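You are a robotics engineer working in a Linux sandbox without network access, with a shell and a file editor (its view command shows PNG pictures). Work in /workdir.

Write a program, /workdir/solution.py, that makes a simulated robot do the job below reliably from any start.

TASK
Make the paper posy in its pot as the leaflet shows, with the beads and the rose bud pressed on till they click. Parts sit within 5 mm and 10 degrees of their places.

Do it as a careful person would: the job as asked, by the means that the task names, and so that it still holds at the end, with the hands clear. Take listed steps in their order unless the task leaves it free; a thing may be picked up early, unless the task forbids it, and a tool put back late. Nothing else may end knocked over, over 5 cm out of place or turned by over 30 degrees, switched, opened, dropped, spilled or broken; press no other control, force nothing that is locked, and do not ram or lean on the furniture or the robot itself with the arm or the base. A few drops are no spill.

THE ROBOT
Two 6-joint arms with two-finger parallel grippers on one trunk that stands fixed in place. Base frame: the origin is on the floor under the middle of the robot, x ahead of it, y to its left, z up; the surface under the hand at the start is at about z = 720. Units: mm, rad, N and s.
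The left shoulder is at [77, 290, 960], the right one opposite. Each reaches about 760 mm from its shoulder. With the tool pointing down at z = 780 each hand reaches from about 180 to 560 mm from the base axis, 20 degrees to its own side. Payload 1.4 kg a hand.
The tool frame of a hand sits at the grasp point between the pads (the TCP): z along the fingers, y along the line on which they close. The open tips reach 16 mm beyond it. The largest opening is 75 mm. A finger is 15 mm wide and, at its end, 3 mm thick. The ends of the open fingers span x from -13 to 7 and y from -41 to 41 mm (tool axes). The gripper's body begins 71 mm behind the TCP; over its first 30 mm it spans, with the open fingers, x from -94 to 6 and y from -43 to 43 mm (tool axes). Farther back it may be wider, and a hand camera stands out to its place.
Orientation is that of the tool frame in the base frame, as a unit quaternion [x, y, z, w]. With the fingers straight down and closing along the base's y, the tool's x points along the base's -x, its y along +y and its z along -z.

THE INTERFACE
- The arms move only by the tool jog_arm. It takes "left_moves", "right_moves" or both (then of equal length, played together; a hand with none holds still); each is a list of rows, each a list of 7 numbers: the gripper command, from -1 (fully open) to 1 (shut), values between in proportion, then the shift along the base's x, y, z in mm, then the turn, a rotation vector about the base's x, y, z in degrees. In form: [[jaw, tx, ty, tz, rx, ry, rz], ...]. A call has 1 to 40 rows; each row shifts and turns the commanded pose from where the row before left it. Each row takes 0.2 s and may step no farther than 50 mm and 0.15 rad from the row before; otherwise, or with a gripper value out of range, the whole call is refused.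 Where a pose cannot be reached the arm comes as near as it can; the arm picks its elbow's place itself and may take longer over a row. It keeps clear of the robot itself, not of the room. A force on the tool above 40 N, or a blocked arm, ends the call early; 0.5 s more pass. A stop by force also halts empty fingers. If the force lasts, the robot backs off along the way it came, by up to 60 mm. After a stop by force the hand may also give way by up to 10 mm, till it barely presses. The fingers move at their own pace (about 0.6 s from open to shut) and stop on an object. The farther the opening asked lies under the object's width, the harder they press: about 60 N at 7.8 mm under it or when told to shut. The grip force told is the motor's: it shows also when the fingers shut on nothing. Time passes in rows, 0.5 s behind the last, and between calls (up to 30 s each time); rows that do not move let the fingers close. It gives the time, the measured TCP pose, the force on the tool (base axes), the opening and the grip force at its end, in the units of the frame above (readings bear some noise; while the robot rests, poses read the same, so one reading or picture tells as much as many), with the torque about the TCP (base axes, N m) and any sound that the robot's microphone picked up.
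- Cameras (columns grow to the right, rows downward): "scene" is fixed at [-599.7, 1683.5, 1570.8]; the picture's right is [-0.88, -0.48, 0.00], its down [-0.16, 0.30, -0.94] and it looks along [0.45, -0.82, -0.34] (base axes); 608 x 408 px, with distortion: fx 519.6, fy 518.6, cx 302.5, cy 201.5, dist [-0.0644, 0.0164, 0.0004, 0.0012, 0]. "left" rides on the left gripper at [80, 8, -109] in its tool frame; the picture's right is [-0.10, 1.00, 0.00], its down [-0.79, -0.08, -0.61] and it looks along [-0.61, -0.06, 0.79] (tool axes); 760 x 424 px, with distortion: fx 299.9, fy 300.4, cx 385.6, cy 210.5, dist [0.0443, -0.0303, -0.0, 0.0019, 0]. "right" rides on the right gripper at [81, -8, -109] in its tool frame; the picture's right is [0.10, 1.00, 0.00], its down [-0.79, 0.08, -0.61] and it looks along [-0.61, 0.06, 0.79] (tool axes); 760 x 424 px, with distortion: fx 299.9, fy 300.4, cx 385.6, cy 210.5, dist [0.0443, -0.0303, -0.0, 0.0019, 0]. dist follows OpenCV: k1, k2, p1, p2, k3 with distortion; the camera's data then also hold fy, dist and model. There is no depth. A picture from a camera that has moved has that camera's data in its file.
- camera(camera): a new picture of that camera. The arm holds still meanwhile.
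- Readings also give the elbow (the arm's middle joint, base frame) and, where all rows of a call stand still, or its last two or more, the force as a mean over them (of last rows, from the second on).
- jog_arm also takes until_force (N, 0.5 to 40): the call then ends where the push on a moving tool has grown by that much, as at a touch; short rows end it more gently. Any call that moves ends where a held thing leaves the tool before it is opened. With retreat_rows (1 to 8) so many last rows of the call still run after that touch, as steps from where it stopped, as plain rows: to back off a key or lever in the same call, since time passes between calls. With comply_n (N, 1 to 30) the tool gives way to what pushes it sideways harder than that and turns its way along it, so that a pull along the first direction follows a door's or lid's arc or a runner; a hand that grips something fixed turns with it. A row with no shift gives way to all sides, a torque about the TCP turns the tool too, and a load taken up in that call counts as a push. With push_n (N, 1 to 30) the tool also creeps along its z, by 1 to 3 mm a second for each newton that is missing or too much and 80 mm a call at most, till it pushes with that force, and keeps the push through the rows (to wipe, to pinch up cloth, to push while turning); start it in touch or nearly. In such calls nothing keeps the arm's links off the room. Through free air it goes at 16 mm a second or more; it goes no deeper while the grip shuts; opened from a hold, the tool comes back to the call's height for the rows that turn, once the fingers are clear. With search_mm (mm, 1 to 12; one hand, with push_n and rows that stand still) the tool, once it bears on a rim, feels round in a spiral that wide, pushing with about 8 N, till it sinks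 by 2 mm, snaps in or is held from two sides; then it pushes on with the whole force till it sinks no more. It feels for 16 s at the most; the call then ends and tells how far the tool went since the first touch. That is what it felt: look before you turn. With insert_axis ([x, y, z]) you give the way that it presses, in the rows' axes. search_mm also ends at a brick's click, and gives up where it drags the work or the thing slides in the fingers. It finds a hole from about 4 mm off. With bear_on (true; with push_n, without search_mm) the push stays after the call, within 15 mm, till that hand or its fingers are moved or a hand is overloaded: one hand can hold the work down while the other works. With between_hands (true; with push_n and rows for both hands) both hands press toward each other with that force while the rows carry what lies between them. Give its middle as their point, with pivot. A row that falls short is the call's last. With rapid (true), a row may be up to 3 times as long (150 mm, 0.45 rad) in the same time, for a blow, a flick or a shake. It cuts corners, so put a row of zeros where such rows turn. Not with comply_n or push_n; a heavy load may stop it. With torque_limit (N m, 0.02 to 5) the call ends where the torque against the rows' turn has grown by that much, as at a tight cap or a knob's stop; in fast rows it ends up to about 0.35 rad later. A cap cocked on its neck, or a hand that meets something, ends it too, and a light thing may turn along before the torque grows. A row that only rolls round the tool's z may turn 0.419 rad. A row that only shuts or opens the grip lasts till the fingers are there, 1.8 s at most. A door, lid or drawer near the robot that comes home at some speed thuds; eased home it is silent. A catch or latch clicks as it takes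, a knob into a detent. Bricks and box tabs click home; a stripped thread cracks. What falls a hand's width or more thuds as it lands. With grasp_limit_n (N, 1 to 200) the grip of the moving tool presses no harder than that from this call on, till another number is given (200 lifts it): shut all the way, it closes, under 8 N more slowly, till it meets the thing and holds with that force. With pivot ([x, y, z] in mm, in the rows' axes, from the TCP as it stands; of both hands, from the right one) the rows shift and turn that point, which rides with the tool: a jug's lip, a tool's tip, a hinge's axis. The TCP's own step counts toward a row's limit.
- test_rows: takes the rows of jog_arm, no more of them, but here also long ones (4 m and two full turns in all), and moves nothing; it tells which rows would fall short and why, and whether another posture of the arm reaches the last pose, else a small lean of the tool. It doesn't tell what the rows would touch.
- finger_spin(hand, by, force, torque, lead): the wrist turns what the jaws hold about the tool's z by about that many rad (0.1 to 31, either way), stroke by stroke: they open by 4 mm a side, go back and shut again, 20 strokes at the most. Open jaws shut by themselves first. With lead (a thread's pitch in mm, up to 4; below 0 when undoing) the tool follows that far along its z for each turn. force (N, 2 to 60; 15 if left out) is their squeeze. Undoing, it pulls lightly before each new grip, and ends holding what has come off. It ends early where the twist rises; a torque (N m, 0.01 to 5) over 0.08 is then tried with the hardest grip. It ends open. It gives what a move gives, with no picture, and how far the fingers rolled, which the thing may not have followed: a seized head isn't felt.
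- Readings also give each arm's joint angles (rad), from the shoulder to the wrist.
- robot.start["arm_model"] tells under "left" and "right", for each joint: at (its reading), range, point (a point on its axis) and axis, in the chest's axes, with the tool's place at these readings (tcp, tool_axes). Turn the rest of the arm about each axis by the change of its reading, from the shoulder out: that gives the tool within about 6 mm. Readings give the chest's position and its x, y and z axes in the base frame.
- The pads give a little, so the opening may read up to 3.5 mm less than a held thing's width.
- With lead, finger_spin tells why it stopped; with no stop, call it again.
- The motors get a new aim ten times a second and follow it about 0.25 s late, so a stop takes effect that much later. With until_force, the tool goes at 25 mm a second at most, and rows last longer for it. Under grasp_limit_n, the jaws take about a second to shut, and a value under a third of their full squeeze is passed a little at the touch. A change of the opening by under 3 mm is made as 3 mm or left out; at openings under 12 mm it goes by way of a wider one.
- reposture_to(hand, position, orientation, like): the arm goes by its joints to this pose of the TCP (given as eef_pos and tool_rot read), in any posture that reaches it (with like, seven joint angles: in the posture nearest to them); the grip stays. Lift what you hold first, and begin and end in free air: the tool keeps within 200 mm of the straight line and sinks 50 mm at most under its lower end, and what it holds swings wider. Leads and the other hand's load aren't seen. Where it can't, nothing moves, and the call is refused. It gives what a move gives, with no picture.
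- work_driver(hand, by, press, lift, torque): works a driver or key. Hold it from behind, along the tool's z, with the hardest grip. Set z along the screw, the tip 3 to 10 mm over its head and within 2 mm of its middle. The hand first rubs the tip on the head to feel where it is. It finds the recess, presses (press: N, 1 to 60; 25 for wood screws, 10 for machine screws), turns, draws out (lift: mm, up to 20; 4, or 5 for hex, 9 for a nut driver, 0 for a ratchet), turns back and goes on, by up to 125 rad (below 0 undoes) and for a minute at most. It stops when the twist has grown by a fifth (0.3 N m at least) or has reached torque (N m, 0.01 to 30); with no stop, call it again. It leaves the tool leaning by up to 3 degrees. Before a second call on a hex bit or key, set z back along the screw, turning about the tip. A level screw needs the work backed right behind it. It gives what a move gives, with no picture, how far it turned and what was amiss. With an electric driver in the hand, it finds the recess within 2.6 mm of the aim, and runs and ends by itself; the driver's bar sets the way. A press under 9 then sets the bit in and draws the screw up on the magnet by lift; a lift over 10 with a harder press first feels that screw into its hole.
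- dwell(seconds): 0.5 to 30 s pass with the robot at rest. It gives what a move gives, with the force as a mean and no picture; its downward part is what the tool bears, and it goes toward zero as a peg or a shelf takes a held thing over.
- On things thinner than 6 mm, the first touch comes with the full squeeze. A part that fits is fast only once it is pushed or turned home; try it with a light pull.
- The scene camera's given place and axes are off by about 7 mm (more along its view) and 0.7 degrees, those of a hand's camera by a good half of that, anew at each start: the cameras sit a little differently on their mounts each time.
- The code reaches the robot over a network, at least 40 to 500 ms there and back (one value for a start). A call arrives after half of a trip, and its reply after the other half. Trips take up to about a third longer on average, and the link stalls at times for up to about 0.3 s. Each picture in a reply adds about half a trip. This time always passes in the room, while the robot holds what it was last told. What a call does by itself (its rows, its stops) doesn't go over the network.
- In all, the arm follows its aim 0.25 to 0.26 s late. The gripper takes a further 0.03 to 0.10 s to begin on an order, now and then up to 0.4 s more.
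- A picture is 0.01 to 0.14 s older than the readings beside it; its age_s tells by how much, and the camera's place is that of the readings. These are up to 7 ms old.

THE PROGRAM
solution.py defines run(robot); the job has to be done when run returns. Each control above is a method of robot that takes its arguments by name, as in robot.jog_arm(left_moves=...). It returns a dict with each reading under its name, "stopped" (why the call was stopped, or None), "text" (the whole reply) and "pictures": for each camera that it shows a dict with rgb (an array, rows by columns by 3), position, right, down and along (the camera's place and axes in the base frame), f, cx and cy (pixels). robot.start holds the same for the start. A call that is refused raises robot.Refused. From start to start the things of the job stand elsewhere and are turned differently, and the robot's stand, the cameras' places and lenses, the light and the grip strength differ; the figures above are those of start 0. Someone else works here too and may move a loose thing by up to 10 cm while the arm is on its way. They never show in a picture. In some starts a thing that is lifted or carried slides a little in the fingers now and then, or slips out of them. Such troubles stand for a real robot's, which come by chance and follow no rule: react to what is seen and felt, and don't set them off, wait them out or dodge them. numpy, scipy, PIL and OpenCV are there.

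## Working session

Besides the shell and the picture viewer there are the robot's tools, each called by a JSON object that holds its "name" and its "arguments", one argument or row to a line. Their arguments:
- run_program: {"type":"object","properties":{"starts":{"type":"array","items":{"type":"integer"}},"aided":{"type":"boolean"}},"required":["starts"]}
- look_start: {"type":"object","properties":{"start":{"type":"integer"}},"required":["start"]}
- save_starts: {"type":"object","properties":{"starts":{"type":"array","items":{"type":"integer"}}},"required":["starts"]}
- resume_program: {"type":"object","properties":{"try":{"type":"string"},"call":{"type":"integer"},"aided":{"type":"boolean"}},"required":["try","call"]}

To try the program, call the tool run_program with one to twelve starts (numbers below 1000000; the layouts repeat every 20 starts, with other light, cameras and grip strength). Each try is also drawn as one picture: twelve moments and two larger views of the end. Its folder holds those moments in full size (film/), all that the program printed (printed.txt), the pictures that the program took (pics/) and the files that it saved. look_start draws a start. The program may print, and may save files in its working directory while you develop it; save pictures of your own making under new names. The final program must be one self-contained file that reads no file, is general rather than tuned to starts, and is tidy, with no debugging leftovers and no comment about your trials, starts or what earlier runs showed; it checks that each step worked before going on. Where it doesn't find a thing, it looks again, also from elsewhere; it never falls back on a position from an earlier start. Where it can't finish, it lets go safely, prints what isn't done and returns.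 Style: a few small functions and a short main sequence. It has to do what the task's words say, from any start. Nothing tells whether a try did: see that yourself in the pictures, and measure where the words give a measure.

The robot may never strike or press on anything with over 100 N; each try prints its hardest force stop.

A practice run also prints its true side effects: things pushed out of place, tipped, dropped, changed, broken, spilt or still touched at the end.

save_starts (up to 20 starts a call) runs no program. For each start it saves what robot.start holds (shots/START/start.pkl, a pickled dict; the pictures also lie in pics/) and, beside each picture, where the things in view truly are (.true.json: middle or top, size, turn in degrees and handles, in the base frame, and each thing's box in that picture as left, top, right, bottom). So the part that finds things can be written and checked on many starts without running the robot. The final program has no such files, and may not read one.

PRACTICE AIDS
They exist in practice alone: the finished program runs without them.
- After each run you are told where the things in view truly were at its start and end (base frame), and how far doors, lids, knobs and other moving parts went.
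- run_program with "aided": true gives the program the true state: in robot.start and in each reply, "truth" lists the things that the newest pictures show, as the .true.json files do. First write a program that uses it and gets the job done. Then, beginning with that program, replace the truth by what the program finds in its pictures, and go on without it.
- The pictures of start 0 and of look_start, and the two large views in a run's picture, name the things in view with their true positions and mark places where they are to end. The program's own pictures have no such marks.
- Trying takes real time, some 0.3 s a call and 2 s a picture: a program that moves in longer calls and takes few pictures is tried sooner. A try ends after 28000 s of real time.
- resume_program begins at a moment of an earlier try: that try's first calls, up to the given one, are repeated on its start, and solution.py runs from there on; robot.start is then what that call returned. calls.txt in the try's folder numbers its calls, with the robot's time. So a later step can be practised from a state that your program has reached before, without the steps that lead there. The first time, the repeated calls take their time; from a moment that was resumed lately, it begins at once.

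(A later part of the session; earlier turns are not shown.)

View /workdir/view/all_scene0.png

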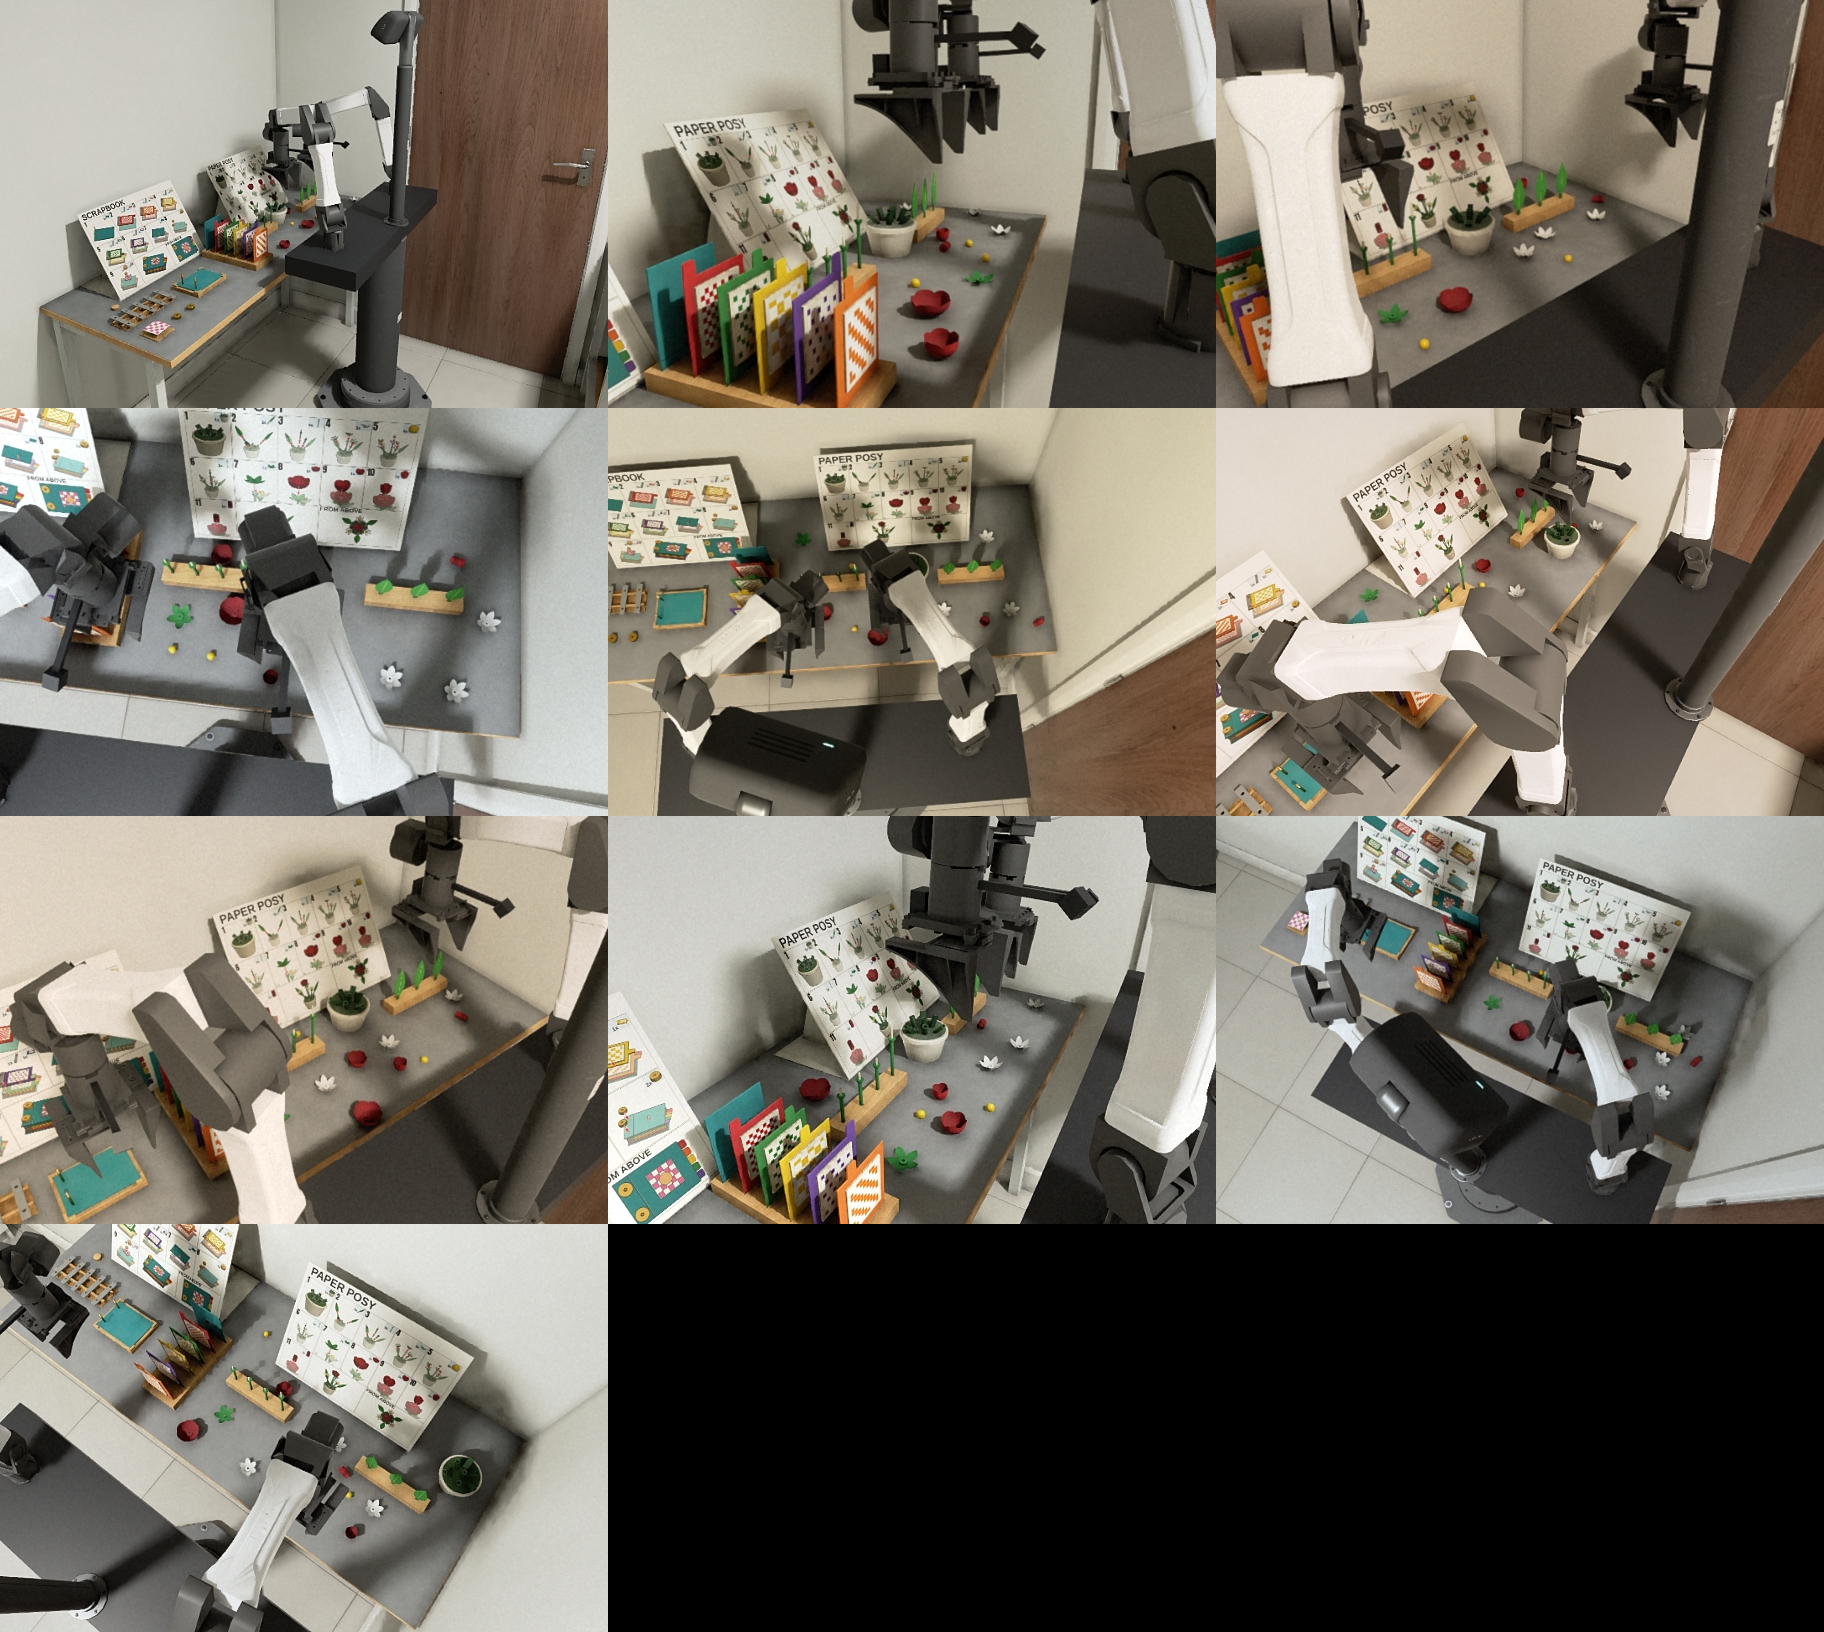

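View /workdir/view/all_right0.png

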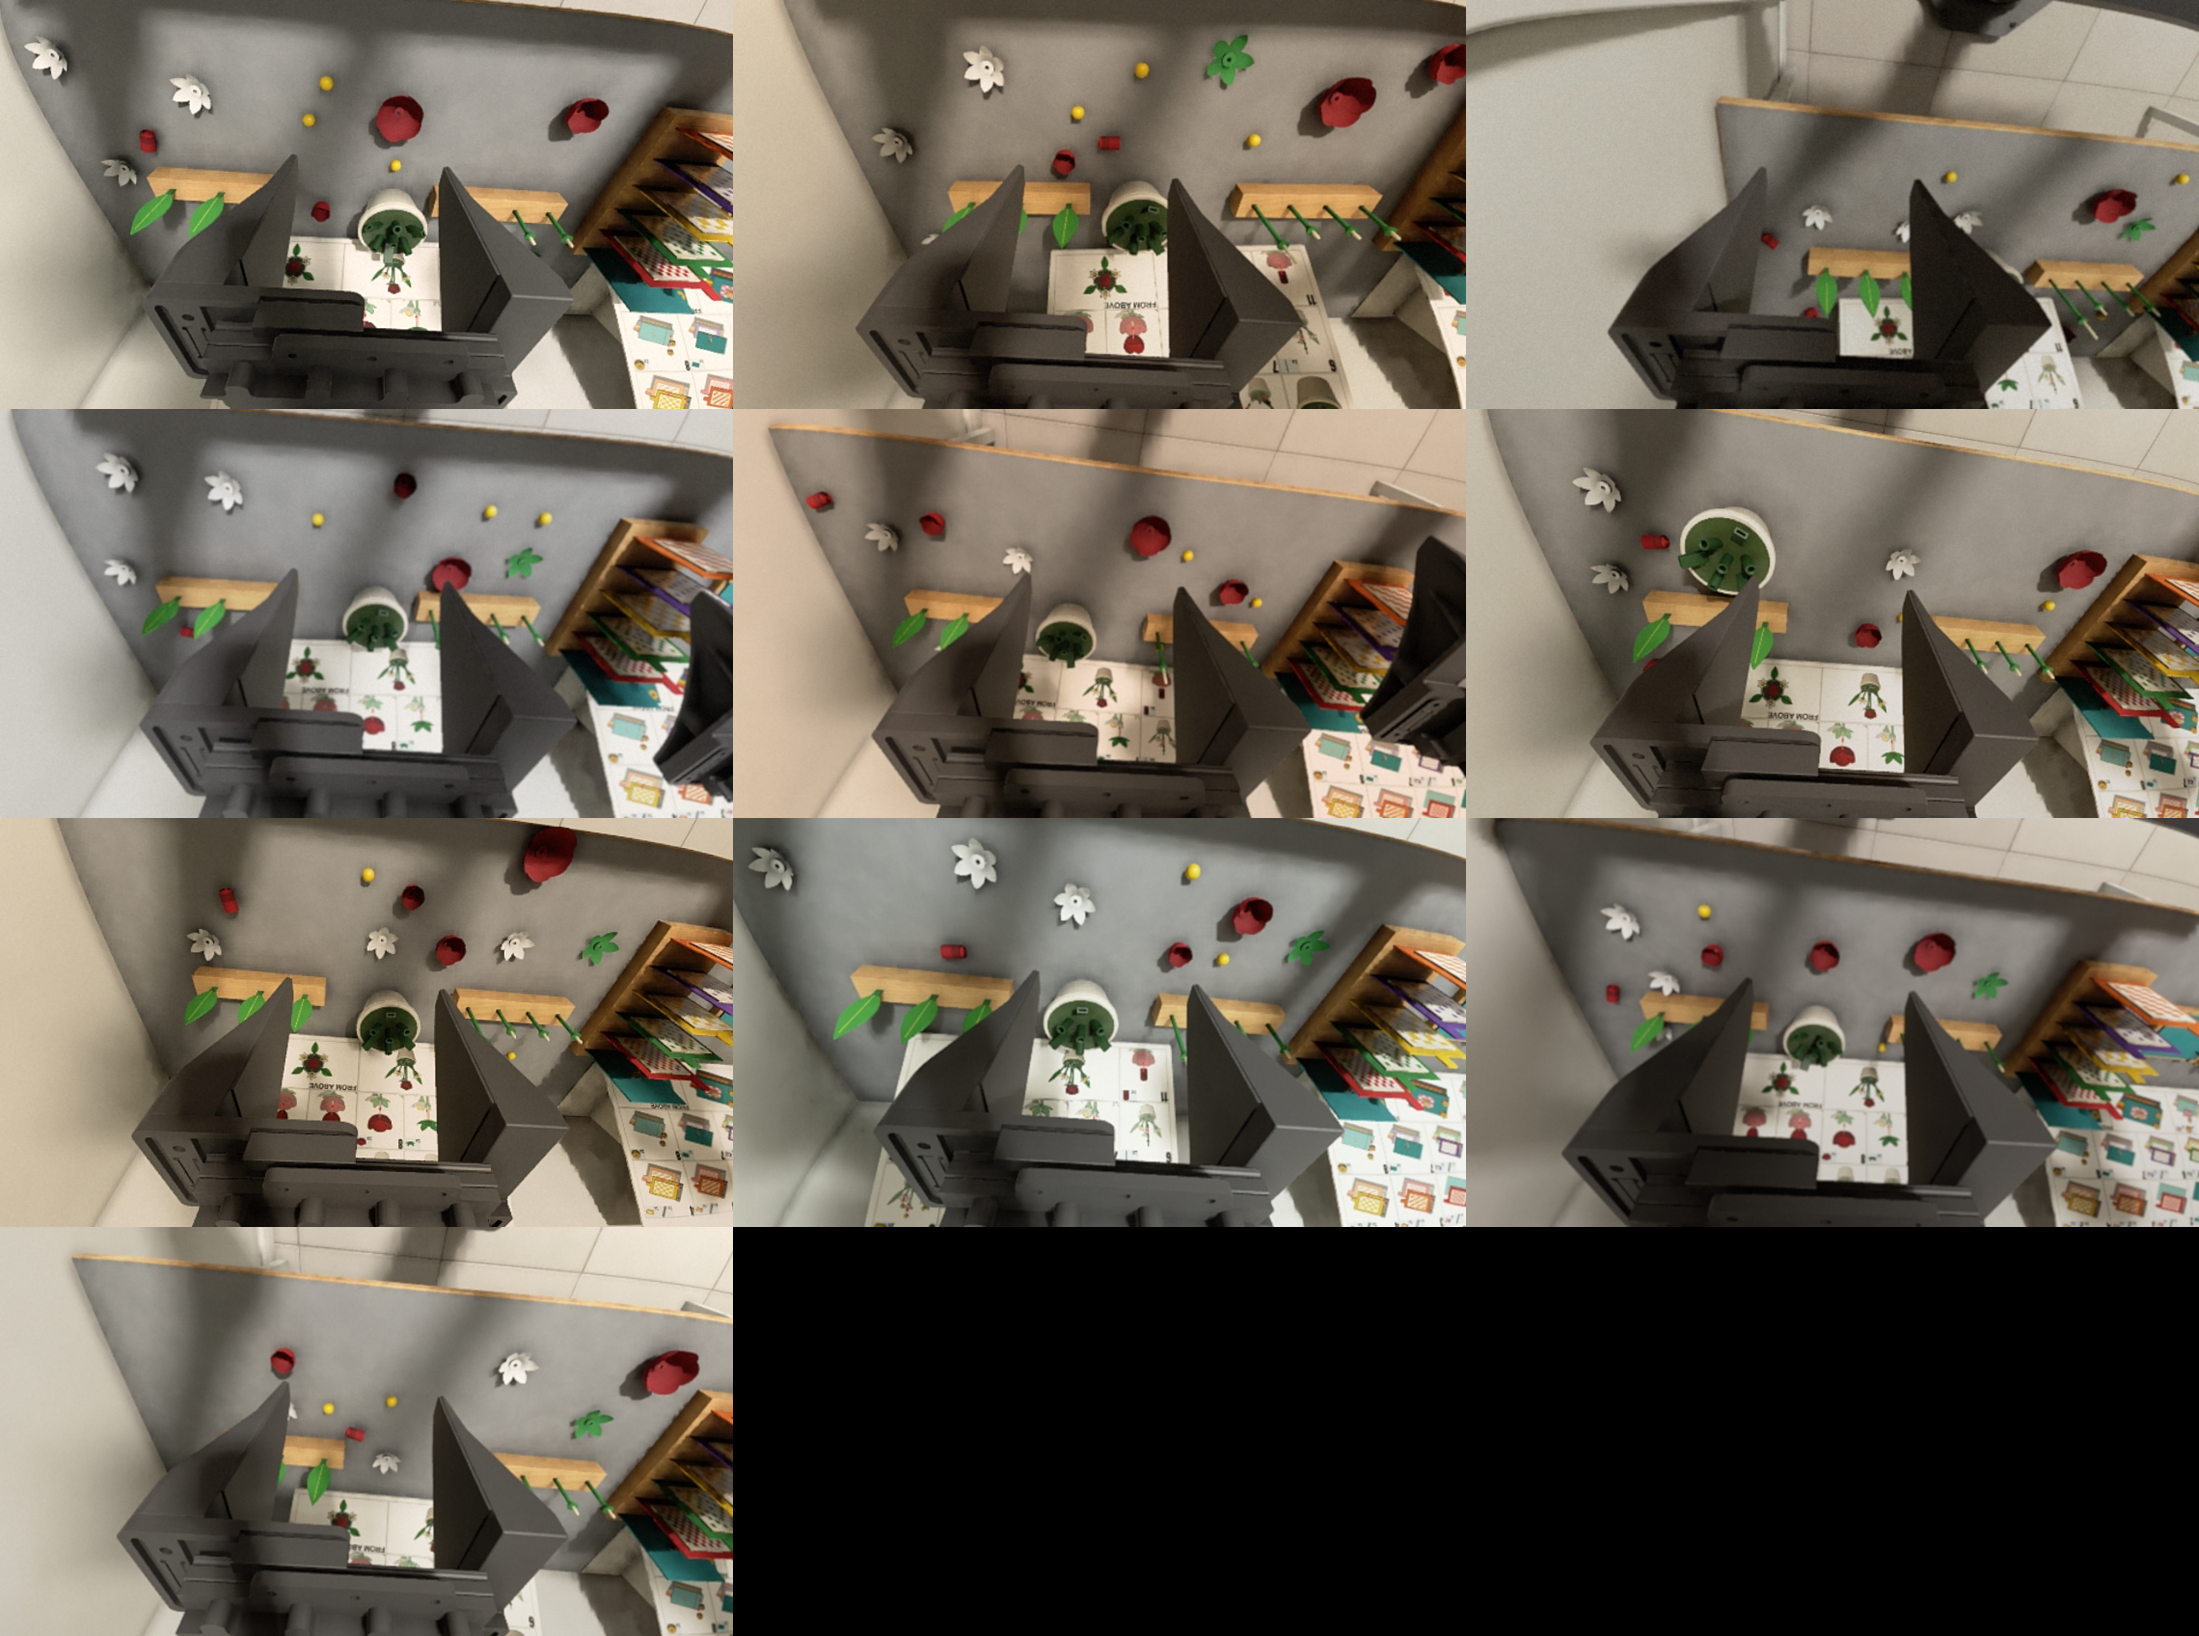

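```bash
cd /workdir; cat > tools/survey.py <<'E'
import json,glob,pickle,numpy as np
ab={'large petal cup':'L','middle petal cup':'M','small petal cup':'S','rose calyx':'C','star flower':'F','yellow bead':'b','posy pot':'POT','long stem':'ls'}
for s in range(20):
    st=pickle.load(open(f'shots/{s}/start.pkl','rb'))
    th={}
    for c in ['scene','left','right']:
        for t in json.load(open(f'shots/{s}/pics/000_{c}.true.json'))['things']:
            th[(t['name'],tuple(t['centre']))]=t
    print(s,' '.join(f"{ab.get(t['name'],t['name'])}({t['centre'][0]:.0f},{t['centre'][1]:.0f})" for k,t in sorted(th.items()) if t['name'] not in('paper leaf','short stem')))
    p=st['right'] if 'right' in st else st['pictures']['right']
    print('      f',p['f'],p['cx'],p['cy'],p['dist'])
E
python3 tools/survey.py
cat > solution.py <<'E'
import numpy as np
from scipy.spatial.transform import Rotation as Rot
def run(robot):
    s=robot.start
    print(s.keys())
    # look at the leaflet
    def go(hand,p,R,jaw=-1):
        r=robot.dwell(seconds=0.5)
        p0=np.array(r[hand+'_eef_pos']);R0=Rot.from_quat(r[hand+'_tool_rot'])
        d=np.array(p)-p0; w=(R*R0.inv()).as_rotvec()
        n=int(max(np.linalg.norm(d)/30,np.linalg.norm(w)/0.12))+1
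        rows=[[jaw,*(d/n),*np.degrees(w/n)]]*n+[[jaw,0,0,0,0,0,0]]*2
        r=robot.jog_arm(**{hand+'_moves':[list(map(float,x)) for x in rows]})
        print(r['text'], r.keys())
        return r
    D=Rot.from_quat([0,1,0,0])
    go('left',[250,330,1000],D)
    for p,pitch in [([480,-130,1000],25),([520,-40,960],25),([520,-220,960],25),([560,-130,990],25),([560,-20,990],25),([560,-240,990],25)]:
        go('right',p,Rot.from_euler('y',-pitch,degrees=True)*D)
        r=robot.camera(camera='right')
E
```

```text
0 L(365,-86) ls(490,2) M(346,134) POT(518,-77) C(613,180) S(524,-186) F(328,-483) F(358,-331) F(477,-464) b(382,-198)
      f 299.9 385.6 210.5 [ 0.0443 -0.0303 -0.      0.0019  0.    ]
1 L(349,65) ls(490,2) M(303,167) POT(503,-161) C(311,-73) S(430,-260) F(322,-341) F(413,-474) F(582,-470) b(321,-169)
      f 299.9 385.6 210.5 [ 0.0443 -0.0303 -0.      0.0019  0.    ]
2 L(385,-28) ls(540,-48) M(725,94) POT(536,-174) C(436,63) S(691,-455) F(437,-229) F(447,-460) F(462,-312) b(366,-279)
      f 299.9 385.6 210.5 [ 0.0443 -0.0303 -0.      0.0019  0.    ]
3 L(425,-28) ls(490,-48) M(539,13) POT(503,-136) C(409,77) S(307,-115) F(319,-465) F(331,-340) F(461,-523) b(362,-226)
      f 299.9 385.6 210.5 [ 0.0443 -0.0303 -0.      0.0019  0.    ]
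4 L(370,-96) ls(540,-48) M(446,52) POT(552,-202) C(694,116) S(393,-396) F(425,-477) F(436,-284) F(659,-436) b(400,-31)
      f 299.9 385.6 210.5 [ 0.0443 -0.0303 -0.      0.0019  0.    ]
5 L(408,107) ls(540,-48) M(558,-150) POT(424,-341) C(748,97) S(670,-490) F(386,-486) F(431,-130) F(500,-508) b(477,113)
      f 299.9 385.6 210.5 [ 0.0443 -0.0303 -0.      0.0019  0.    ]
6 L(272,-21) ls(490,-48) M(399,-101) POT(521,-175) C(380,120) S(335,-169) F(386,-6) F(401,-199) F(430,-445) b(552,-49)
      f 299.9 385.6 210.5 [ 0.0443 -0.0303 -0.      0.0019  0.    ]
7 L(594,151) ls(490,52) M(339,103) POT(496,-80) C(372,206) S(397,36) F(327,-204) F(353,-100) F(356,-412) b(305,23)
      f 299.9 385.6 210.5 [ 0.0443 -0.0303 -0.      0.0019  0.    ]
8 L(339,58) ls(490,52) M(364,-94) POT(503,-96) C(392,169) S(385,-252) F(353,-364) F(442,-331) F(545,-363) b(543,86)
      f 299.9 385.6 210.5 [ 0.0443 -0.0303 -0.      0.0019  0.    ]
9 L(357,113) ls(540,-48) M(591,-15) POT(641,-493) C(447,75) S(388,-358) F(372,-65) F(467,-370) F(550,-209) b(440,-215)
      f 299.9 385.6 210.5 [ 0.0443 -0.0303 -0.      0.0019  0.    ]
10 L(304,25) ls(490,2) M(320,100) POT(635,-415) C(312,-82) S(544,-236) F(307,-263) F(344,-159) F(468,-154) b(397,63)
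      f 299.9 385.6 210.5 [ 0.0443 -0.0303 -0.      0.0019  0.    ]
11 L(347,-56) ls(540,52) M(474,15) POT(554,-94) C(366,114) S(452,-234) F(377,35) F(378,-280) F(387,-366) b(458,-37)
      f 299.9 385.6 210.5 [ 0.0443 -0.0303 -0.      0.0019  0.    ]
12 L(311,0) ls(490,52) M(384,-110) POT(493,-44) C(417,161) S(525,-144) F(296,-351) F(410,-337) F(665,-361) b(562,-269)
      f 299.9 385.6 210.5 [ 0.0443 -0.0303 -0.      0.0019  0.    ]
13 L(348,-107) ls(490,-48) M(377,-13) POT(479,-183) C(410,80) S(418,-343) F(299,-460) F(392,-453) F(635,-474) b(282,1)
      f 299.9 385.6 210.5 [ 0.0443 -0.0303 -0.      0.0019  0.    ]
14 L(378,-18) ls(540,2) M(370,180) POT(558,-113) C(660,147) S(356,-163) F(350,-288) F(469,-282) F(472,-461) b(463,-50)
      f 299.9 385.6 210.5 [ 0.0443 -0.0303 -0.      0.0019  0.    ]
15 L(347,172) ls(490,52) M(340,37) POT(510,-45) C(623,211) S(528,-161) F(368,-298) F(375,-145) F(381,-221) b(381,-71)
      f 299.9 385.6 210.5 [ 0.0443 -0.0303 -0.      0.0019  0.    ]
16 L(409,7) ls(540,-48) M(576,150) POT(528,-204) C(393,-93) S(418,-210) F(319,-122) F(483,-521) F(625,-443) b(476,-109)
      f 299.9 385.6 210.5 [ 0.0443 -0.0303 -0.      0.0019  0.    ]
17 L(354,257) ls(540,102) M(418,13) POT(559,-60) C(625,259) S(595,-204) F(341,-123) F(391,167) F(630,-351) b(493,-189)
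      f 299.9 385.6 210.5 [ 0.0443 -0.0303 -0.      0.0019  0.    ]
18 L(400,-1) ls(540,2) M(434,-228) POT(573,-106) C(434,97) S(426,-163) F(352,-453) F(477,-414) F(635,-434) b(468,-36)
      f 299.9 385.6 210.5 [ 0.0443 -0.0303 -0.      0.0019  0.    ]
19 L(630,132) ls(540,-48) M(330,38) POT(553,-181) C(419,-11) S(597,-33) F(368,-230) F(454,-395) F(490,-525) b(484,-52)
      f 299.9 385.6 210.5 [ 0.0443 -0.0303 -0.      0.0019  0.    ]
```

{"name": "run_program", "arguments": {
  "starts": [0],
  "aided": true
}}

```text
start 0: the program ran to its end; ended at 25 s after 20 calls; force stops 0; side effects: none; picture: runs/003_start0/film.png
truly, at the start (base frame, mm): posy pot middle [518.0, -77.0, 763.0], turned 86.0 degrees; paper leaf middle [489.0, -257.0, 782.0], turned 0.0 degrees; paper leaf middle [489.0, -323.0, 782.0], turned 0.0 degrees; paper leaf middle [489.0, -389.0, 782.0], turned 0.0 degrees; short stem middle [490.0, 152.0, 770.0], turned -90.0 degrees; star flower middle [358.0, -331.0, 728.0], turned 110.0 degrees; short stem middle [490.0, 102.0, 770.0], turned -90.0 degrees; star flower middle [328.0, -483.0, 728.0], turned 117.0 degrees; short stem middle [490.0, 52.0, 770.0], turned -90.0 degrees; star flower middle [477.0, -464.0, 728.0], turned 164.0 degrees; long stem middle [490.0, 2.0, 791.0], turned -90.0 degrees; rose calyx middle [613.0, 180.0, 725.0], turned 120.0 degrees; large petal cup middle [365.0, -86.0, 733.0], turned -58.0 degrees; middle petal cup middle [346.0, 134.0, 733.0], turned -97.0 degrees; small petal cup middle [524.0, -186.0, 732.0], turned 71.0 degrees; yellow bead middle [382.0, -198.0, 727.0], turned 45.0 degrees
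truly, at the end (base frame, mm): posy pot middle [518.0, -77.0, 763.0], turned 86.0 degrees; paper leaf middle [489.0, -257.0, 782.0], turned 0.0 degrees; paper leaf middle [489.0, -323.0, 782.0], turned 0.0 degrees; paper leaf middle [489.0, -389.0, 782.0], turned 0.0 degrees; short stem middle [490.0, 152.0, 770.0], turned -90.0 degrees; star flower middle [358.0, -331.0, 728.0], turned 110.0 degrees; short stem middle [490.0, 102.0, 770.0], turned -90.0 degrees; star flower middle [328.0, -483.0, 728.0], turned 117.0 degrees; short stem middle [490.0, 52.0, 770.0], turned -90.0 degrees; star flower middle [477.0, -464.0, 728.0], turned 164.0 degrees; long stem middle [490.0, 2.0, 791.0], turned -90.0 degrees; rose calyx middle [613.0, 180.0, 725.0], turned 120.0 degrees; large petal cup middle [365.0, -86.0, 733.0], turned -58.0 degrees; middle petal cup middle [346.0, 134.0, 733.0], turned -97.0 degrees; small petal cup middle [524.0, -186.0, 732.0], turned 71.0 degrees; yellow bead middle [382.0, -198.0, 727.0], turned 45.0 degrees
[0.01, -0.03, 0.0]
left_width: 75.0
left_grip_force: 0.0
left_joint angles: [-0.113, -0.129, 0.0, 1.873, 1.396, 1.573, -0.113]
left_elbow: [45.9, 298.0, 1221.9]
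right_eef_pos: [557.5, -133.1, 990.2]
right_tool_rot: [-0.002, 0.974, 0.005, 0.225]
right_force: [-3.4, -2.0, -0.1]
right_torque: [0.03, -0.03, -0.01]
right_width: 75.0
right_grip_force: 0.1
right_joint angles: [0.342, 0.993, 0.0, 0.312, 1.403, 1.709, 0.309]
right_elbow: [287.0, -219.0, 1104.1]
right hand out of reach, approached as far as the arm can: row 1 (row 1: the arm can't take that pose from this posture; short by 25.0 mm and 0.0 rad)
right joints allow a turn about the tool's z of: [1.745, 0.0]
chest position: [-0.0, 0.1, 960.0]
chest axes: [[1.0, 0.0, 0.0], [0.0, 1.0, 0.0], [0.0, 0.0, 1.0]] dict_keys(['stopped', 'text', 't', 'left_eef_pos', 'left_tool_rot', 'left_force', 'left_torque', 'left_width', 'left_grip_force', 'left_joint angles', 'left_elbow', 'right_eef_pos', 'right_tool_rot', 'right_force', 'right_torque', 'right_width', 'right_grip_force', 'right_joint angles', 'right_elbow', 'right hand out of reach, approached as far as the arm can', "right joints allow a turn about the tool's z of", 'chest position', 'chest axes', 'truth', 'pictures'])
t: 24.7
left_eef_pos: [252.6, 327.4, 998.2]
left_tool_rot: [0.0, 1.0, 0.001, 0.0]
left_force: [1.2, -0.7, 0.4]
left_mean force: [1.03, -0.08, 0.16]
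left_torque: [0.0, -0.03, 0.05]
left_width: 75.0
left_grip_force: 0.1
left_joint angles: [-0.113, -0.129, 0.0, 1.873, 1.396, 1.573, -0.113]
left_elbow: [45.9, 298.0, 1221.9]
right_eef_pos: [559.5, -238.0, 985.1]
right_tool_rot: [0.001, 0.978, -0.006, 0.211]
right_force: [1.9, 0.1, 0.9]
right_mean force: [2.53, 0.37, 0.49]
right_torque: [-0.05, -0.03, -0.03]
right_width: 75.0
right_grip_force: 0.2
right_joint angles: [0.134, 0.77, 0.0, 0.749, 1.204, 1.639, 0.124]
right_elbow: [262.1, -273.0, 1148.9]
right joints allow a turn about the tool's z of: [1.92, -2.269]
chest position: [-0.0, 0.1, 960.0]
chest axes: [[1.0, 0.0, 0.0], [0.0, 1.0, 0.0], [0.0, 0.0, 1.0]] dict_keys(['stopped', 'text', 't', 'left_eef_pos', 'left_tool_rot', 'left_force', 'left_mean force', 'left_torque', 'left_width', 'left_grip_force', 'left_joint angles', 'left_elbow', 'right_eef_pos', 'right_tool_rot', 'right_force', 'right_mean force', 'right_torque', 'right_width', 'right_grip_force', 'right_joint angles', 'right_elbow', "right joints allow a turn about the tool's z of", 'chest position', 'chest axes', 'truth', 'pictures'])
```

```bash
cd /workdir; ls runs/003_start0 runs/003_start0/pics runs/003_start0/film; cat runs/003_start0/calls.txt | cut -c1-200; python3 - <<'E'
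from PIL import Image
import glob
fs=sorted(glob.glob('/workdir/runs/003_start0/pics/*right.png'))
print(fs)
fs=fs[-6:]
im=Image.new('RGB',(760*2,424*3))
for i,f in enumerate(fs): im.paste(Image.open(f).rotate(180),((i%2)*760,(i//2)*424))
im.save('/workdir/view/a.png')
E
```

```text
runs/003_start0:
calls.txt
film
film.png
pics
printed.txt
solution.py

runs/003_start0/film:
00_0s.png
01_0s.png
02_5s.png
03_5s.png
04_11s.png
05_11s.png
06_17s.png
07_17s.png
08_23s.png
09_23s.png
10_25s.png
11_25s.png

runs/003_start0/pics:
000_left.json
000_left.png
000_right.json
000_right.png
000_scene.json
000_scene.png
006_right.json
006_right.png
010_right.json
010_right.png
013_right.json
013_right.png
017_right.json
017_right.png
020_right.json
020_right.png
024_right.json
024_right.png
1 1.2 s dwell
2 4.0 s jog_arm
3 5.2 s dwell
4 7.6 s jog_arm
5 7.8 s camera
6 9.2 s dwell
7 11.2 s jog_arm
8 11.4 s camera
9 12.8 s dwell
10 15.4 s jog_arm
11 15.6 s camera
12 17.0 s dwell
13 18.5 s jog_arm
14 18.8 s camera
15 20.2 s dwell
16 21.1 s jog_arm
17 21.4 s camera
18 22.7 s dwell
19 24.7 s jog_arm
20 24.9 s camera
['/workdir/runs/003_start0/pics/000_right.png', '/workdir/runs/003_start0/pics/006_right.png', '/workdir/runs/003_start0/pics/010_right.png', '/workdir/runs/003_start0/pics/013_right.png', '/workdir/runs/003_start0/pics/017_right.png', '/workdir/runs/003_start0/pics/020_right.png', '/workdir/runs/003_start0/pics/024_right.png']
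```

View /workdir/view/a.png

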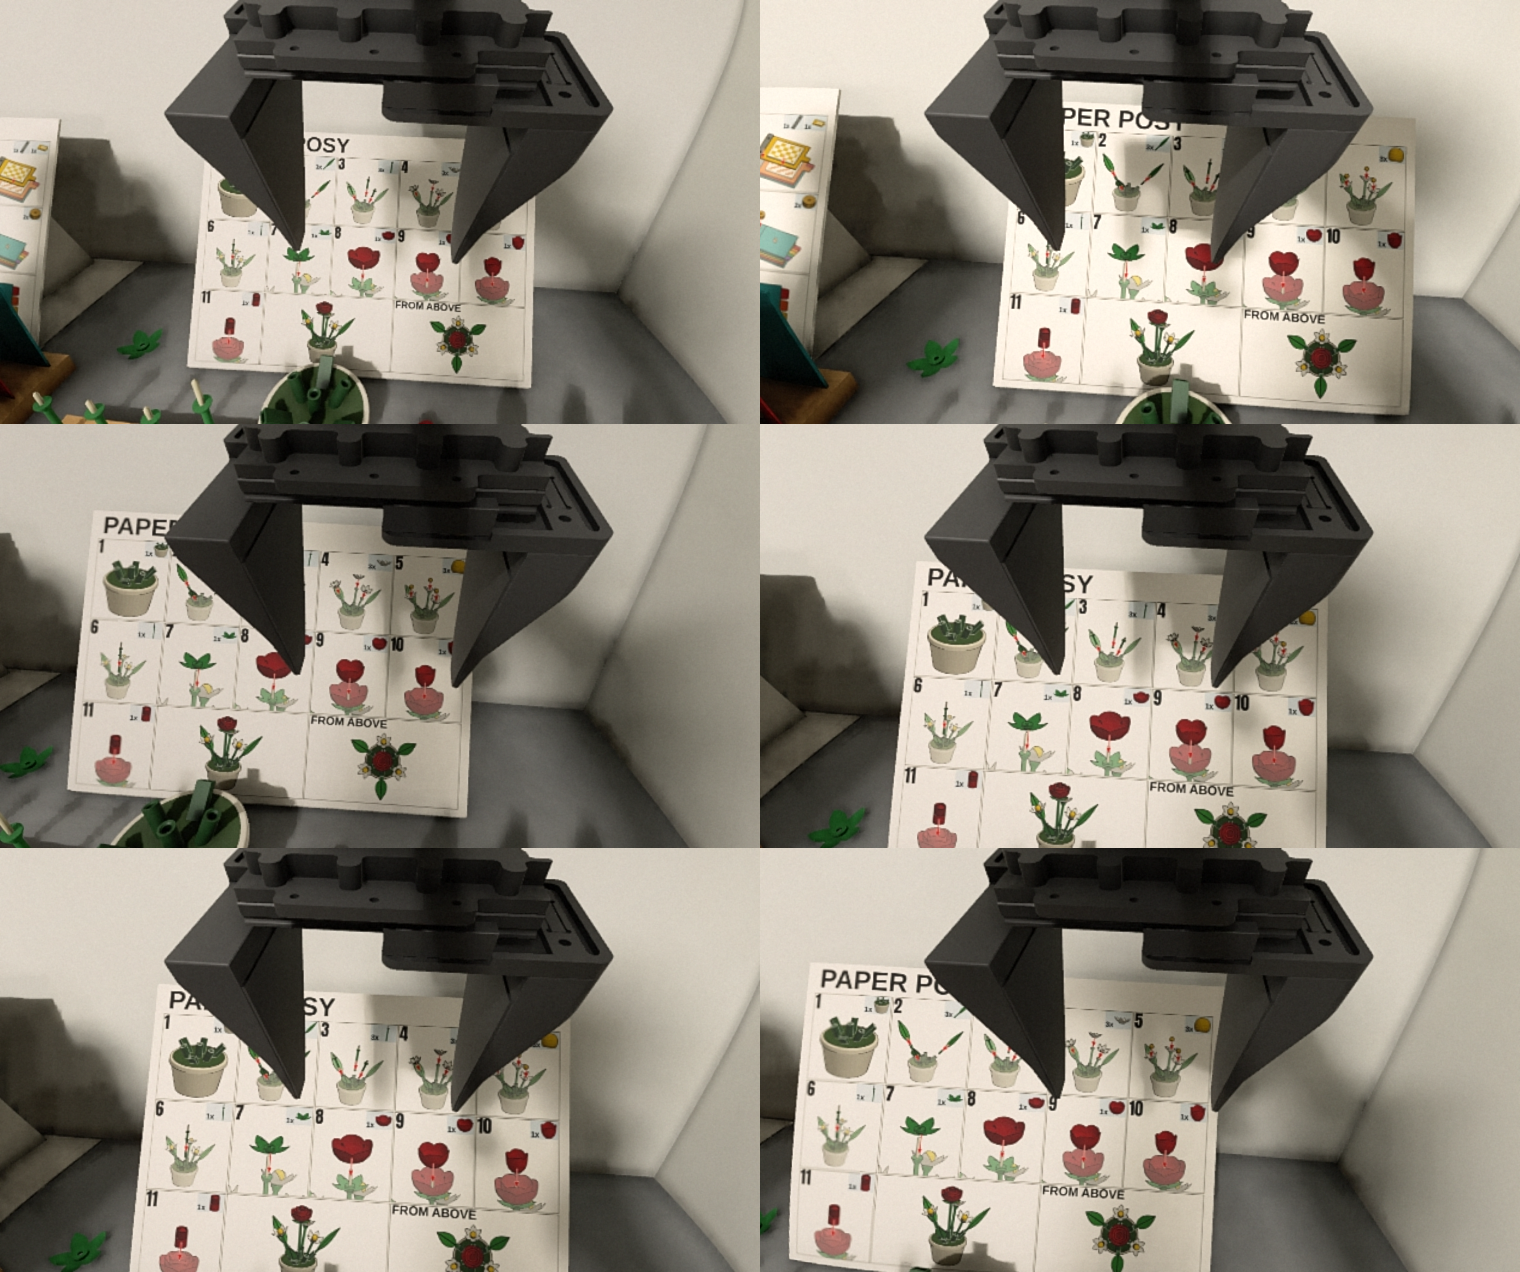

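View /workdir/runs/003_start0/film.png

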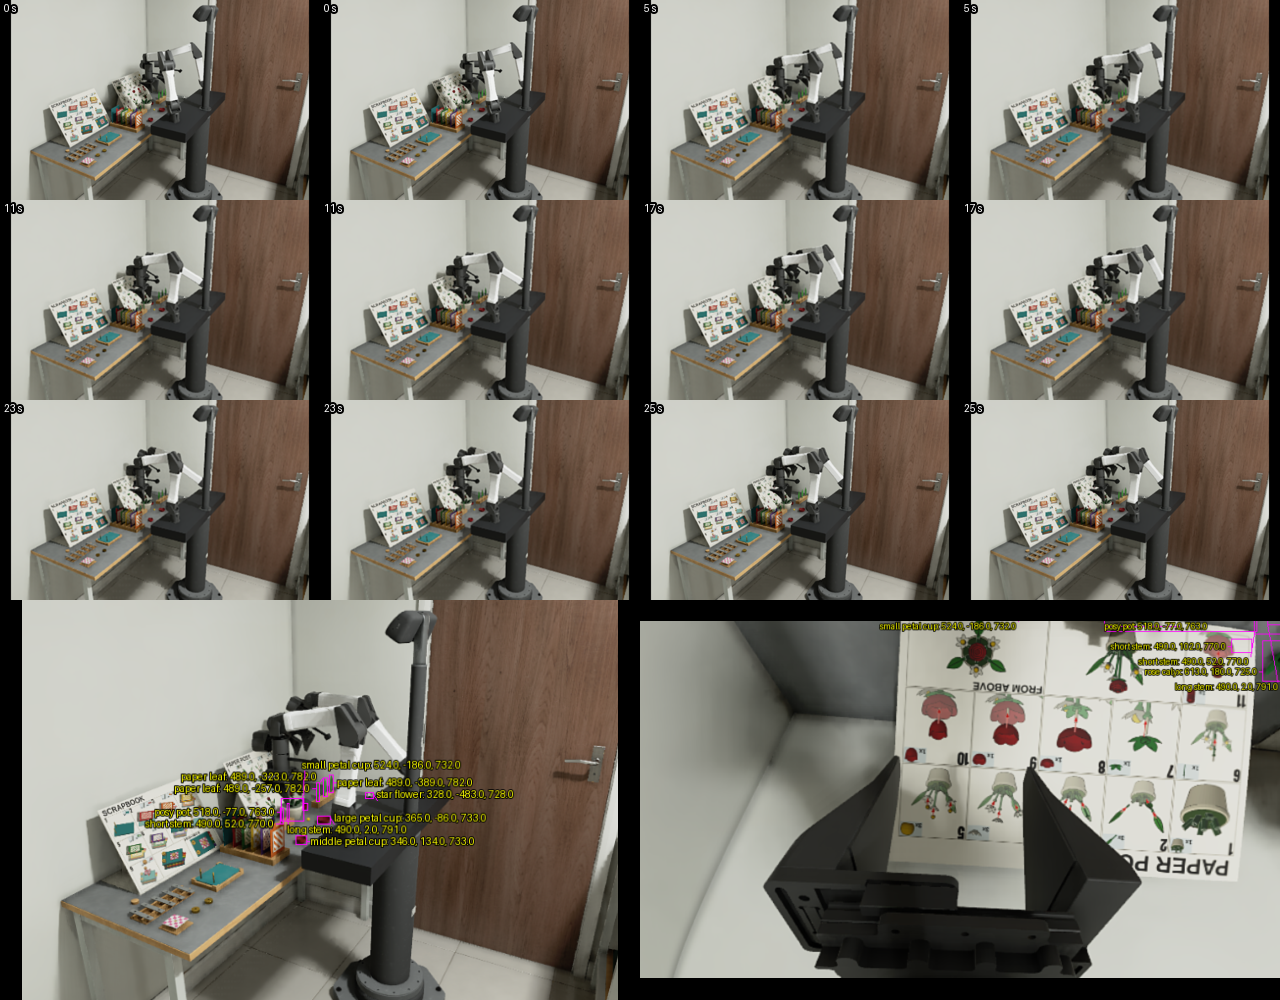

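```bash
cd /workdir; pip list 2>/dev/null | head -30; which gcc g++ cc clang; free -g; mkdir -p dev; cat > dev/base0.py <<'E'
import numpy as np, pickle, os, time
from scipy.spatial.transform import Rotation as Rot
LOG=[]
def keep(r,**kw):
    d={k:v for k,v in r.items() if k!='pictures'}
    d['pictures']={c:{a:b for a,b in p.items()} for c,p in r.get('pictures',{}).items()}
    d.update(kw); LOG.append(d); return r
def dump(): pickle.dump(LOG,open('log.pkl','wb'))
D=Rot.from_quat([0,1,0,0])
def ori(yaw=0,pitch=0,roll=0):
    # pitch>0: fingers point away from the robot; yaw about z
    return Rot.from_euler('z',yaw,degrees=True)*Rot.from_euler('y',-pitch,degrees=True)*Rot.from_euler('x',roll,degrees=True)*D
class Arm:
    def __init__(s,robot,hand):
        s.robot=robot;s.h=hand;s.r=robot.start;s.jaw=-1
        s.p=np.array(s.r[hand+'_eef_pos']);s.R=Rot.from_quat(s.r[hand+'_tool_rot'])
    def go(s,p,R=None,jaw=None,step=30,still=2,**kw):
        R=s.R if R is None else R
        if jaw is not None: s.jaw=jaw
        d=np.array(p,float)-s.p; w=(R*s.R.inv()).as_rotvec()
        n=int(max(np.linalg.norm(d)/step,np.linalg.norm(w)/0.12))+1
        rows=[[s.jaw,*(d/n),*np.degrees(w/n)]]*n+[[s.jaw,0,0,0,0,0,0]]*still
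        for i in range(0,len(rows),40):
            r=s.robot.jog_arm(**{s.h+'_moves':[list(map(float,x)) for x in rows[i:i+40]]},**kw)
        s.p=np.array(p,float);s.R=R;s.r=r
        keep(r,cmd=(s.h,s.p.copy(),R.as_quat()))
        e=np.array(r[s.h+'_eef_pos'])-s.p; a=np.degrees((Rot.from_quat(r[s.h+'_tool_rot'])*R.inv()).as_rotvec())
        print(s.h,np.round(s.p),'err',np.round(e,1),np.round(a,2),'F',r[s.h+'_force'],'w',r[s.h+'_width'],r['stopped'] or '', 'OUT' if 'out of reach' in r['text'] else '')
        return r
    def look(s,**kw): return keep(s.robot.camera(camera=s.h),**kw)
    def aim(s,target,dist,yaw,pitch,up=0):
        # camera at dist from the target, which lies 'up' degrees over the picture's middle
        R=ori(yaw,pitch); sg=-1 if s.h=='right' else 1
        c=np.array([81,8*sg,-109.]); al=np.array([-0.61,-0.06*sg,0.79]); dn=np.array([-0.79,-0.08*sg,-0.61])
        v=al*np.cos(np.radians(up))-dn*np.sin(np.radians(up))
        return s.go(np.array(target)-R.apply(c+v*dist),R)
E
cat > dev/e1.py <<'E'
def run(robot):
    print(os.getcwd(), os.listdir('.'))
    keep(robot.start)
    L=Arm(robot,'left');R=Arm(robot,'right')
    L.go([250,330,1000],D)
    R.go([400,-100,960],D)
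    pot=[518,-77,790]
    for d,yaw,pitch,up in [(190,0,-30,0),(190,30,-15,0),(190,0,0,0),(180,0,20,0),(180,50,20,0),(180,-20,10,0),(190,80,0,0),(190,60,-25,0)]:
        R.aim(pot,d,yaw,pitch,up);R.look()
    R.go([430,-150,930],D)
    R.aim([489,-323,790],200,0,10,0);R.look()
    R.aim([489,-323,790],200,0,35,0);R.look()
    R.go([400,-250,900],D)
    R.aim([358,-331,728],165,0,-20,0);R.look()
    R.aim([358,-331,728],180,0,10,0);R.look()
    R.aim([382,-198,728],170,0,0,0);R.look()
    R.aim([365,-86,735],175,0,-20,0);R.look()
    R.aim([365,-86,735],175,0,15,0);R.look()
    R.go([400,-300,860],D)
    R.aim([430,-430,728],180,0,0,0);R.look()
    R.go([400,-300,900],D)
    R.go([350,-300,950],D)
    L.go([380,120,930],D)
    L.aim([490,77,800],210,0,10,0);L.look()
    L.aim([490,27,800],190,0,35,0);L.look()
    L.go([420,120,930],D)
    L.aim([613,180,728],260,0,-10,0);L.look()
    dump()
E
cat dev/base0.py dev/e1.py > solution.py
```

```text
               total        used        free      shared  buff/cache   available
Mem:               3           0           3           0           0           3
Swap:              0           0           0which: no gcc in (/usr/local/sbin:/usr/local/bin:/usr/sbin:/usr/bin:/sbin:/bin)
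which: no g++ in (/usr/local/sbin:/usr/local/bin:/usr/sbin:/usr/bin:/sbin:/bin)
which: no cc in (/usr/local/sbin:/usr/local/bin:/usr/sbin:/usr/bin:/sbin:/bin)
which: no clang in (/usr/local/sbin:/usr/local/bin:/usr/sbin:/usr/bin:/sbin:/bin)
```

{"name": "run_program", "arguments": {
  "starts": [0],
  "aided": true
}}

```text
start 0: the program ran to its end; ended at 67 s after 47 calls; force stops 0; side effects: none; picture: runs/004_start0/film.png
truly, at the start (base frame, mm): posy pot middle [518.0, -77.0, 763.0], turned 86.0 degrees; paper leaf middle [489.0, -257.0, 782.0], turned 0.0 degrees; paper leaf middle [489.0, -323.0, 782.0], turned 0.0 degrees; paper leaf middle [489.0, -389.0, 782.0], turned 0.0 degrees; short stem middle [490.0, 152.0, 770.0], turned -90.0 degrees; star flower middle [358.0, -331.0, 728.0], turned 110.0 degrees; short stem middle [490.0, 102.0, 770.0], turned -90.0 degrees; star flower middle [328.0, -483.0, 728.0], turned 117.0 degrees; short stem middle [490.0, 52.0, 770.0], turned -90.0 degrees; star flower middle [477.0, -464.0, 728.0], turned 164.0 degrees; long stem middle [490.0, 2.0, 791.0], turned -90.0 degrees; rose calyx middle [613.0, 180.0, 725.0], turned 120.0 degrees; large petal cup middle [365.0, -86.0, 733.0], turned -58.0 degrees; middle petal cup middle [346.0, 134.0, 733.0], turned -97.0 degrees; small petal cup middle [524.0, -186.0, 732.0], turned 71.0 degrees; yellow bead middle [382.0, -198.0, 727.0], turned 45.0 degrees
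truly, at the end (base frame, mm): posy pot middle [518.0, -77.0, 763.0], turned 86.0 degrees; paper leaf middle [489.0, -257.0, 782.0], turned 0.0 degrees; paper leaf middle [489.0, -323.0, 782.0], turned 0.0 degrees; paper leaf middle [489.0, -389.0, 782.0], turned 0.0 degrees; short stem middle [490.0, 152.0, 770.0], turned -90.0 degrees; star flower middle [358.0, -331.0, 728.0], turned 110.0 degrees; short stem middle [490.0, 102.0, 770.0], turned -90.0 degrees; star flower middle [328.0, -483.0, 728.0], turned 117.0 degrees; short stem middle [490.0, 52.0, 770.0], turned -90.0 degrees; star flower middle [477.0, -464.0, 728.0], turned 164.0 degrees; long stem middle [490.0, 2.0, 791.0], turned -90.0 degrees; rose calyx middle [613.0, 180.0, 725.0], turned 120.0 degrees; large petal cup middle [365.0, -86.0, 733.0], turned -58.0 degrees; middle petal cup middle [346.0, 134.0, 733.0], turned -97.0 degrees; small petal cup middle [524.0, -186.0, 732.0], turned 71.0 degrees; yellow bead middle [382.0, -198.0, 727.0], turned 45.0 degrees
   0.06] F [2.4, 1.1, 0.1] w 75.0  
right [ 495. -108.  811.] err [-97.2 -18.7 102.9] [ 20.36 -17.32  -0.13] F [-2.6, -0.4, -1.3] w 75.0  
right [485. -68. 818.] err [-96.2 -18.5 102.5] [ -8.95 -25.11   0.11] F [-1.8, -1.4, -0.9] w 75.0  
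right [ 515. -112.  831.] err [-97.5 -17.7 102.7] [26.07 -4.99 -0.09] F [-2.4, -0.5, -0.9] w 75.0  
right [514. -91. 842.] err [-98.1 -17.6 102.8] [ 23.59 -13.47   0.24] F [-3.4, -2.2, -1.8] w 75.0  
right [ 430. -150.  930.] err [-95.  -17.4 102.5] [  0.46 -26.49   0.35] F [0.9, -0.2, 1.2] w 75.0  
right [ 440. -327.  831.] err [-96.8 -17.7 103.5] [  0.13 -26.62  -0.11] F [0.6, 0.6, 0.1] w 75.0  
right [ 427. -327.  807.] err [-97.7 -18.8 103.9] [ -0.26 -26.49   0.04] F [1.8, 0.8, 1.0] w 75.0  
right [ 400. -250.  900.] err [-97.3 -18.7 101.6] [  0.23 -27.07   0.23] F [-2.0, -0.9, -2.1] w 75.0  
right [ 347. -333.  755.] err [-93.4 -17.4 106.4] [ -0.29 -27.    -0.3 ] F [0.9, 0.6, 1.4] w 75.0  
right [ 324. -334.  756.] err [-93.9 -17.9 104. ] [  0.03 -22.52  -0.34] F [2.2, 1.3, -0.4] w 75.0  OUT
right [ 359. -200.  753.] err [-128.5 -147.4  106. ] [  0.12 -32.52   0.12] F [1.5, -1.5, 1.0] w 75.0  OUT
right [351. -88. 771.] err [-120.  -259.1   88. ] [  0.25 -52.52   0.08] F [-0.2, -2.1, -0.1] w 75.0  OUT
right [333. -88. 757.] err [-101.8 -259.1  102.7] [  0.21 -17.52   0.14] F [0.7, -1.6, 1.1] w 75.0  OUT
right [ 400. -300.  860.] err [-147.1 -154.    70.7] [  4.95 -17.84   0.81] F [1.0, 1.5, 2.7] w 75.0 stopped in row 8 (right hand): the arm was blocked (forearm on something outside); the commanded pose is now the measured one 
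right [ 401. -433.  761.] err [-147.   -24.   168.4] [  4.38 -18.54   5.53] F [-0.7, 4.3, 0.9] w 75.0 stopped in row 4 (right hand): the arm was blocked (forearm on something outside); the commanded pose is now the measured one 
right [ 400. -300.  900.] err [-145.   -27.3  162.7] [  4.61 -18.54   5.18] F [-1.9, -0.3, -2.3] w 75.0  
right [ 350. -300.  950.] err [-114.3  -26.5  132.7] [  4.38 -18.43   4.95] F [0.2, 0.5, -1.7] w 75.0  OUT
left [380. 120. 930.] err [ 4.  -2.7 -0.8] [-0.46 -0.34 -0.11] F [-3.1, 2.3, -0.7] w 75.0  
left [434.  82. 848.] err [ 3.6 -1.8  0.7] [-0.21 -0.1  -0.25] F [1.0, -1.2, 0.6] w 75.0  
left [438.  30. 814.] err [ 2.2 -0.9 -4.5] [ 0.25  0.45 -0.04] F [2.1, -0.8, -0.6] w 75.0  
left [420. 120. 930.] err [ 1.2 -2.5 -1.3] [ 0.46 -0.8  -0.11] F [-4.0, 1.0, -1.3] w 75.0  
left [553. 188. 836.] err [-69.4 -44.3  49. ] [-0.35 -8.51 -0.08] F [-11.5, 3.0, -2.6] w 75.0  OUT
```

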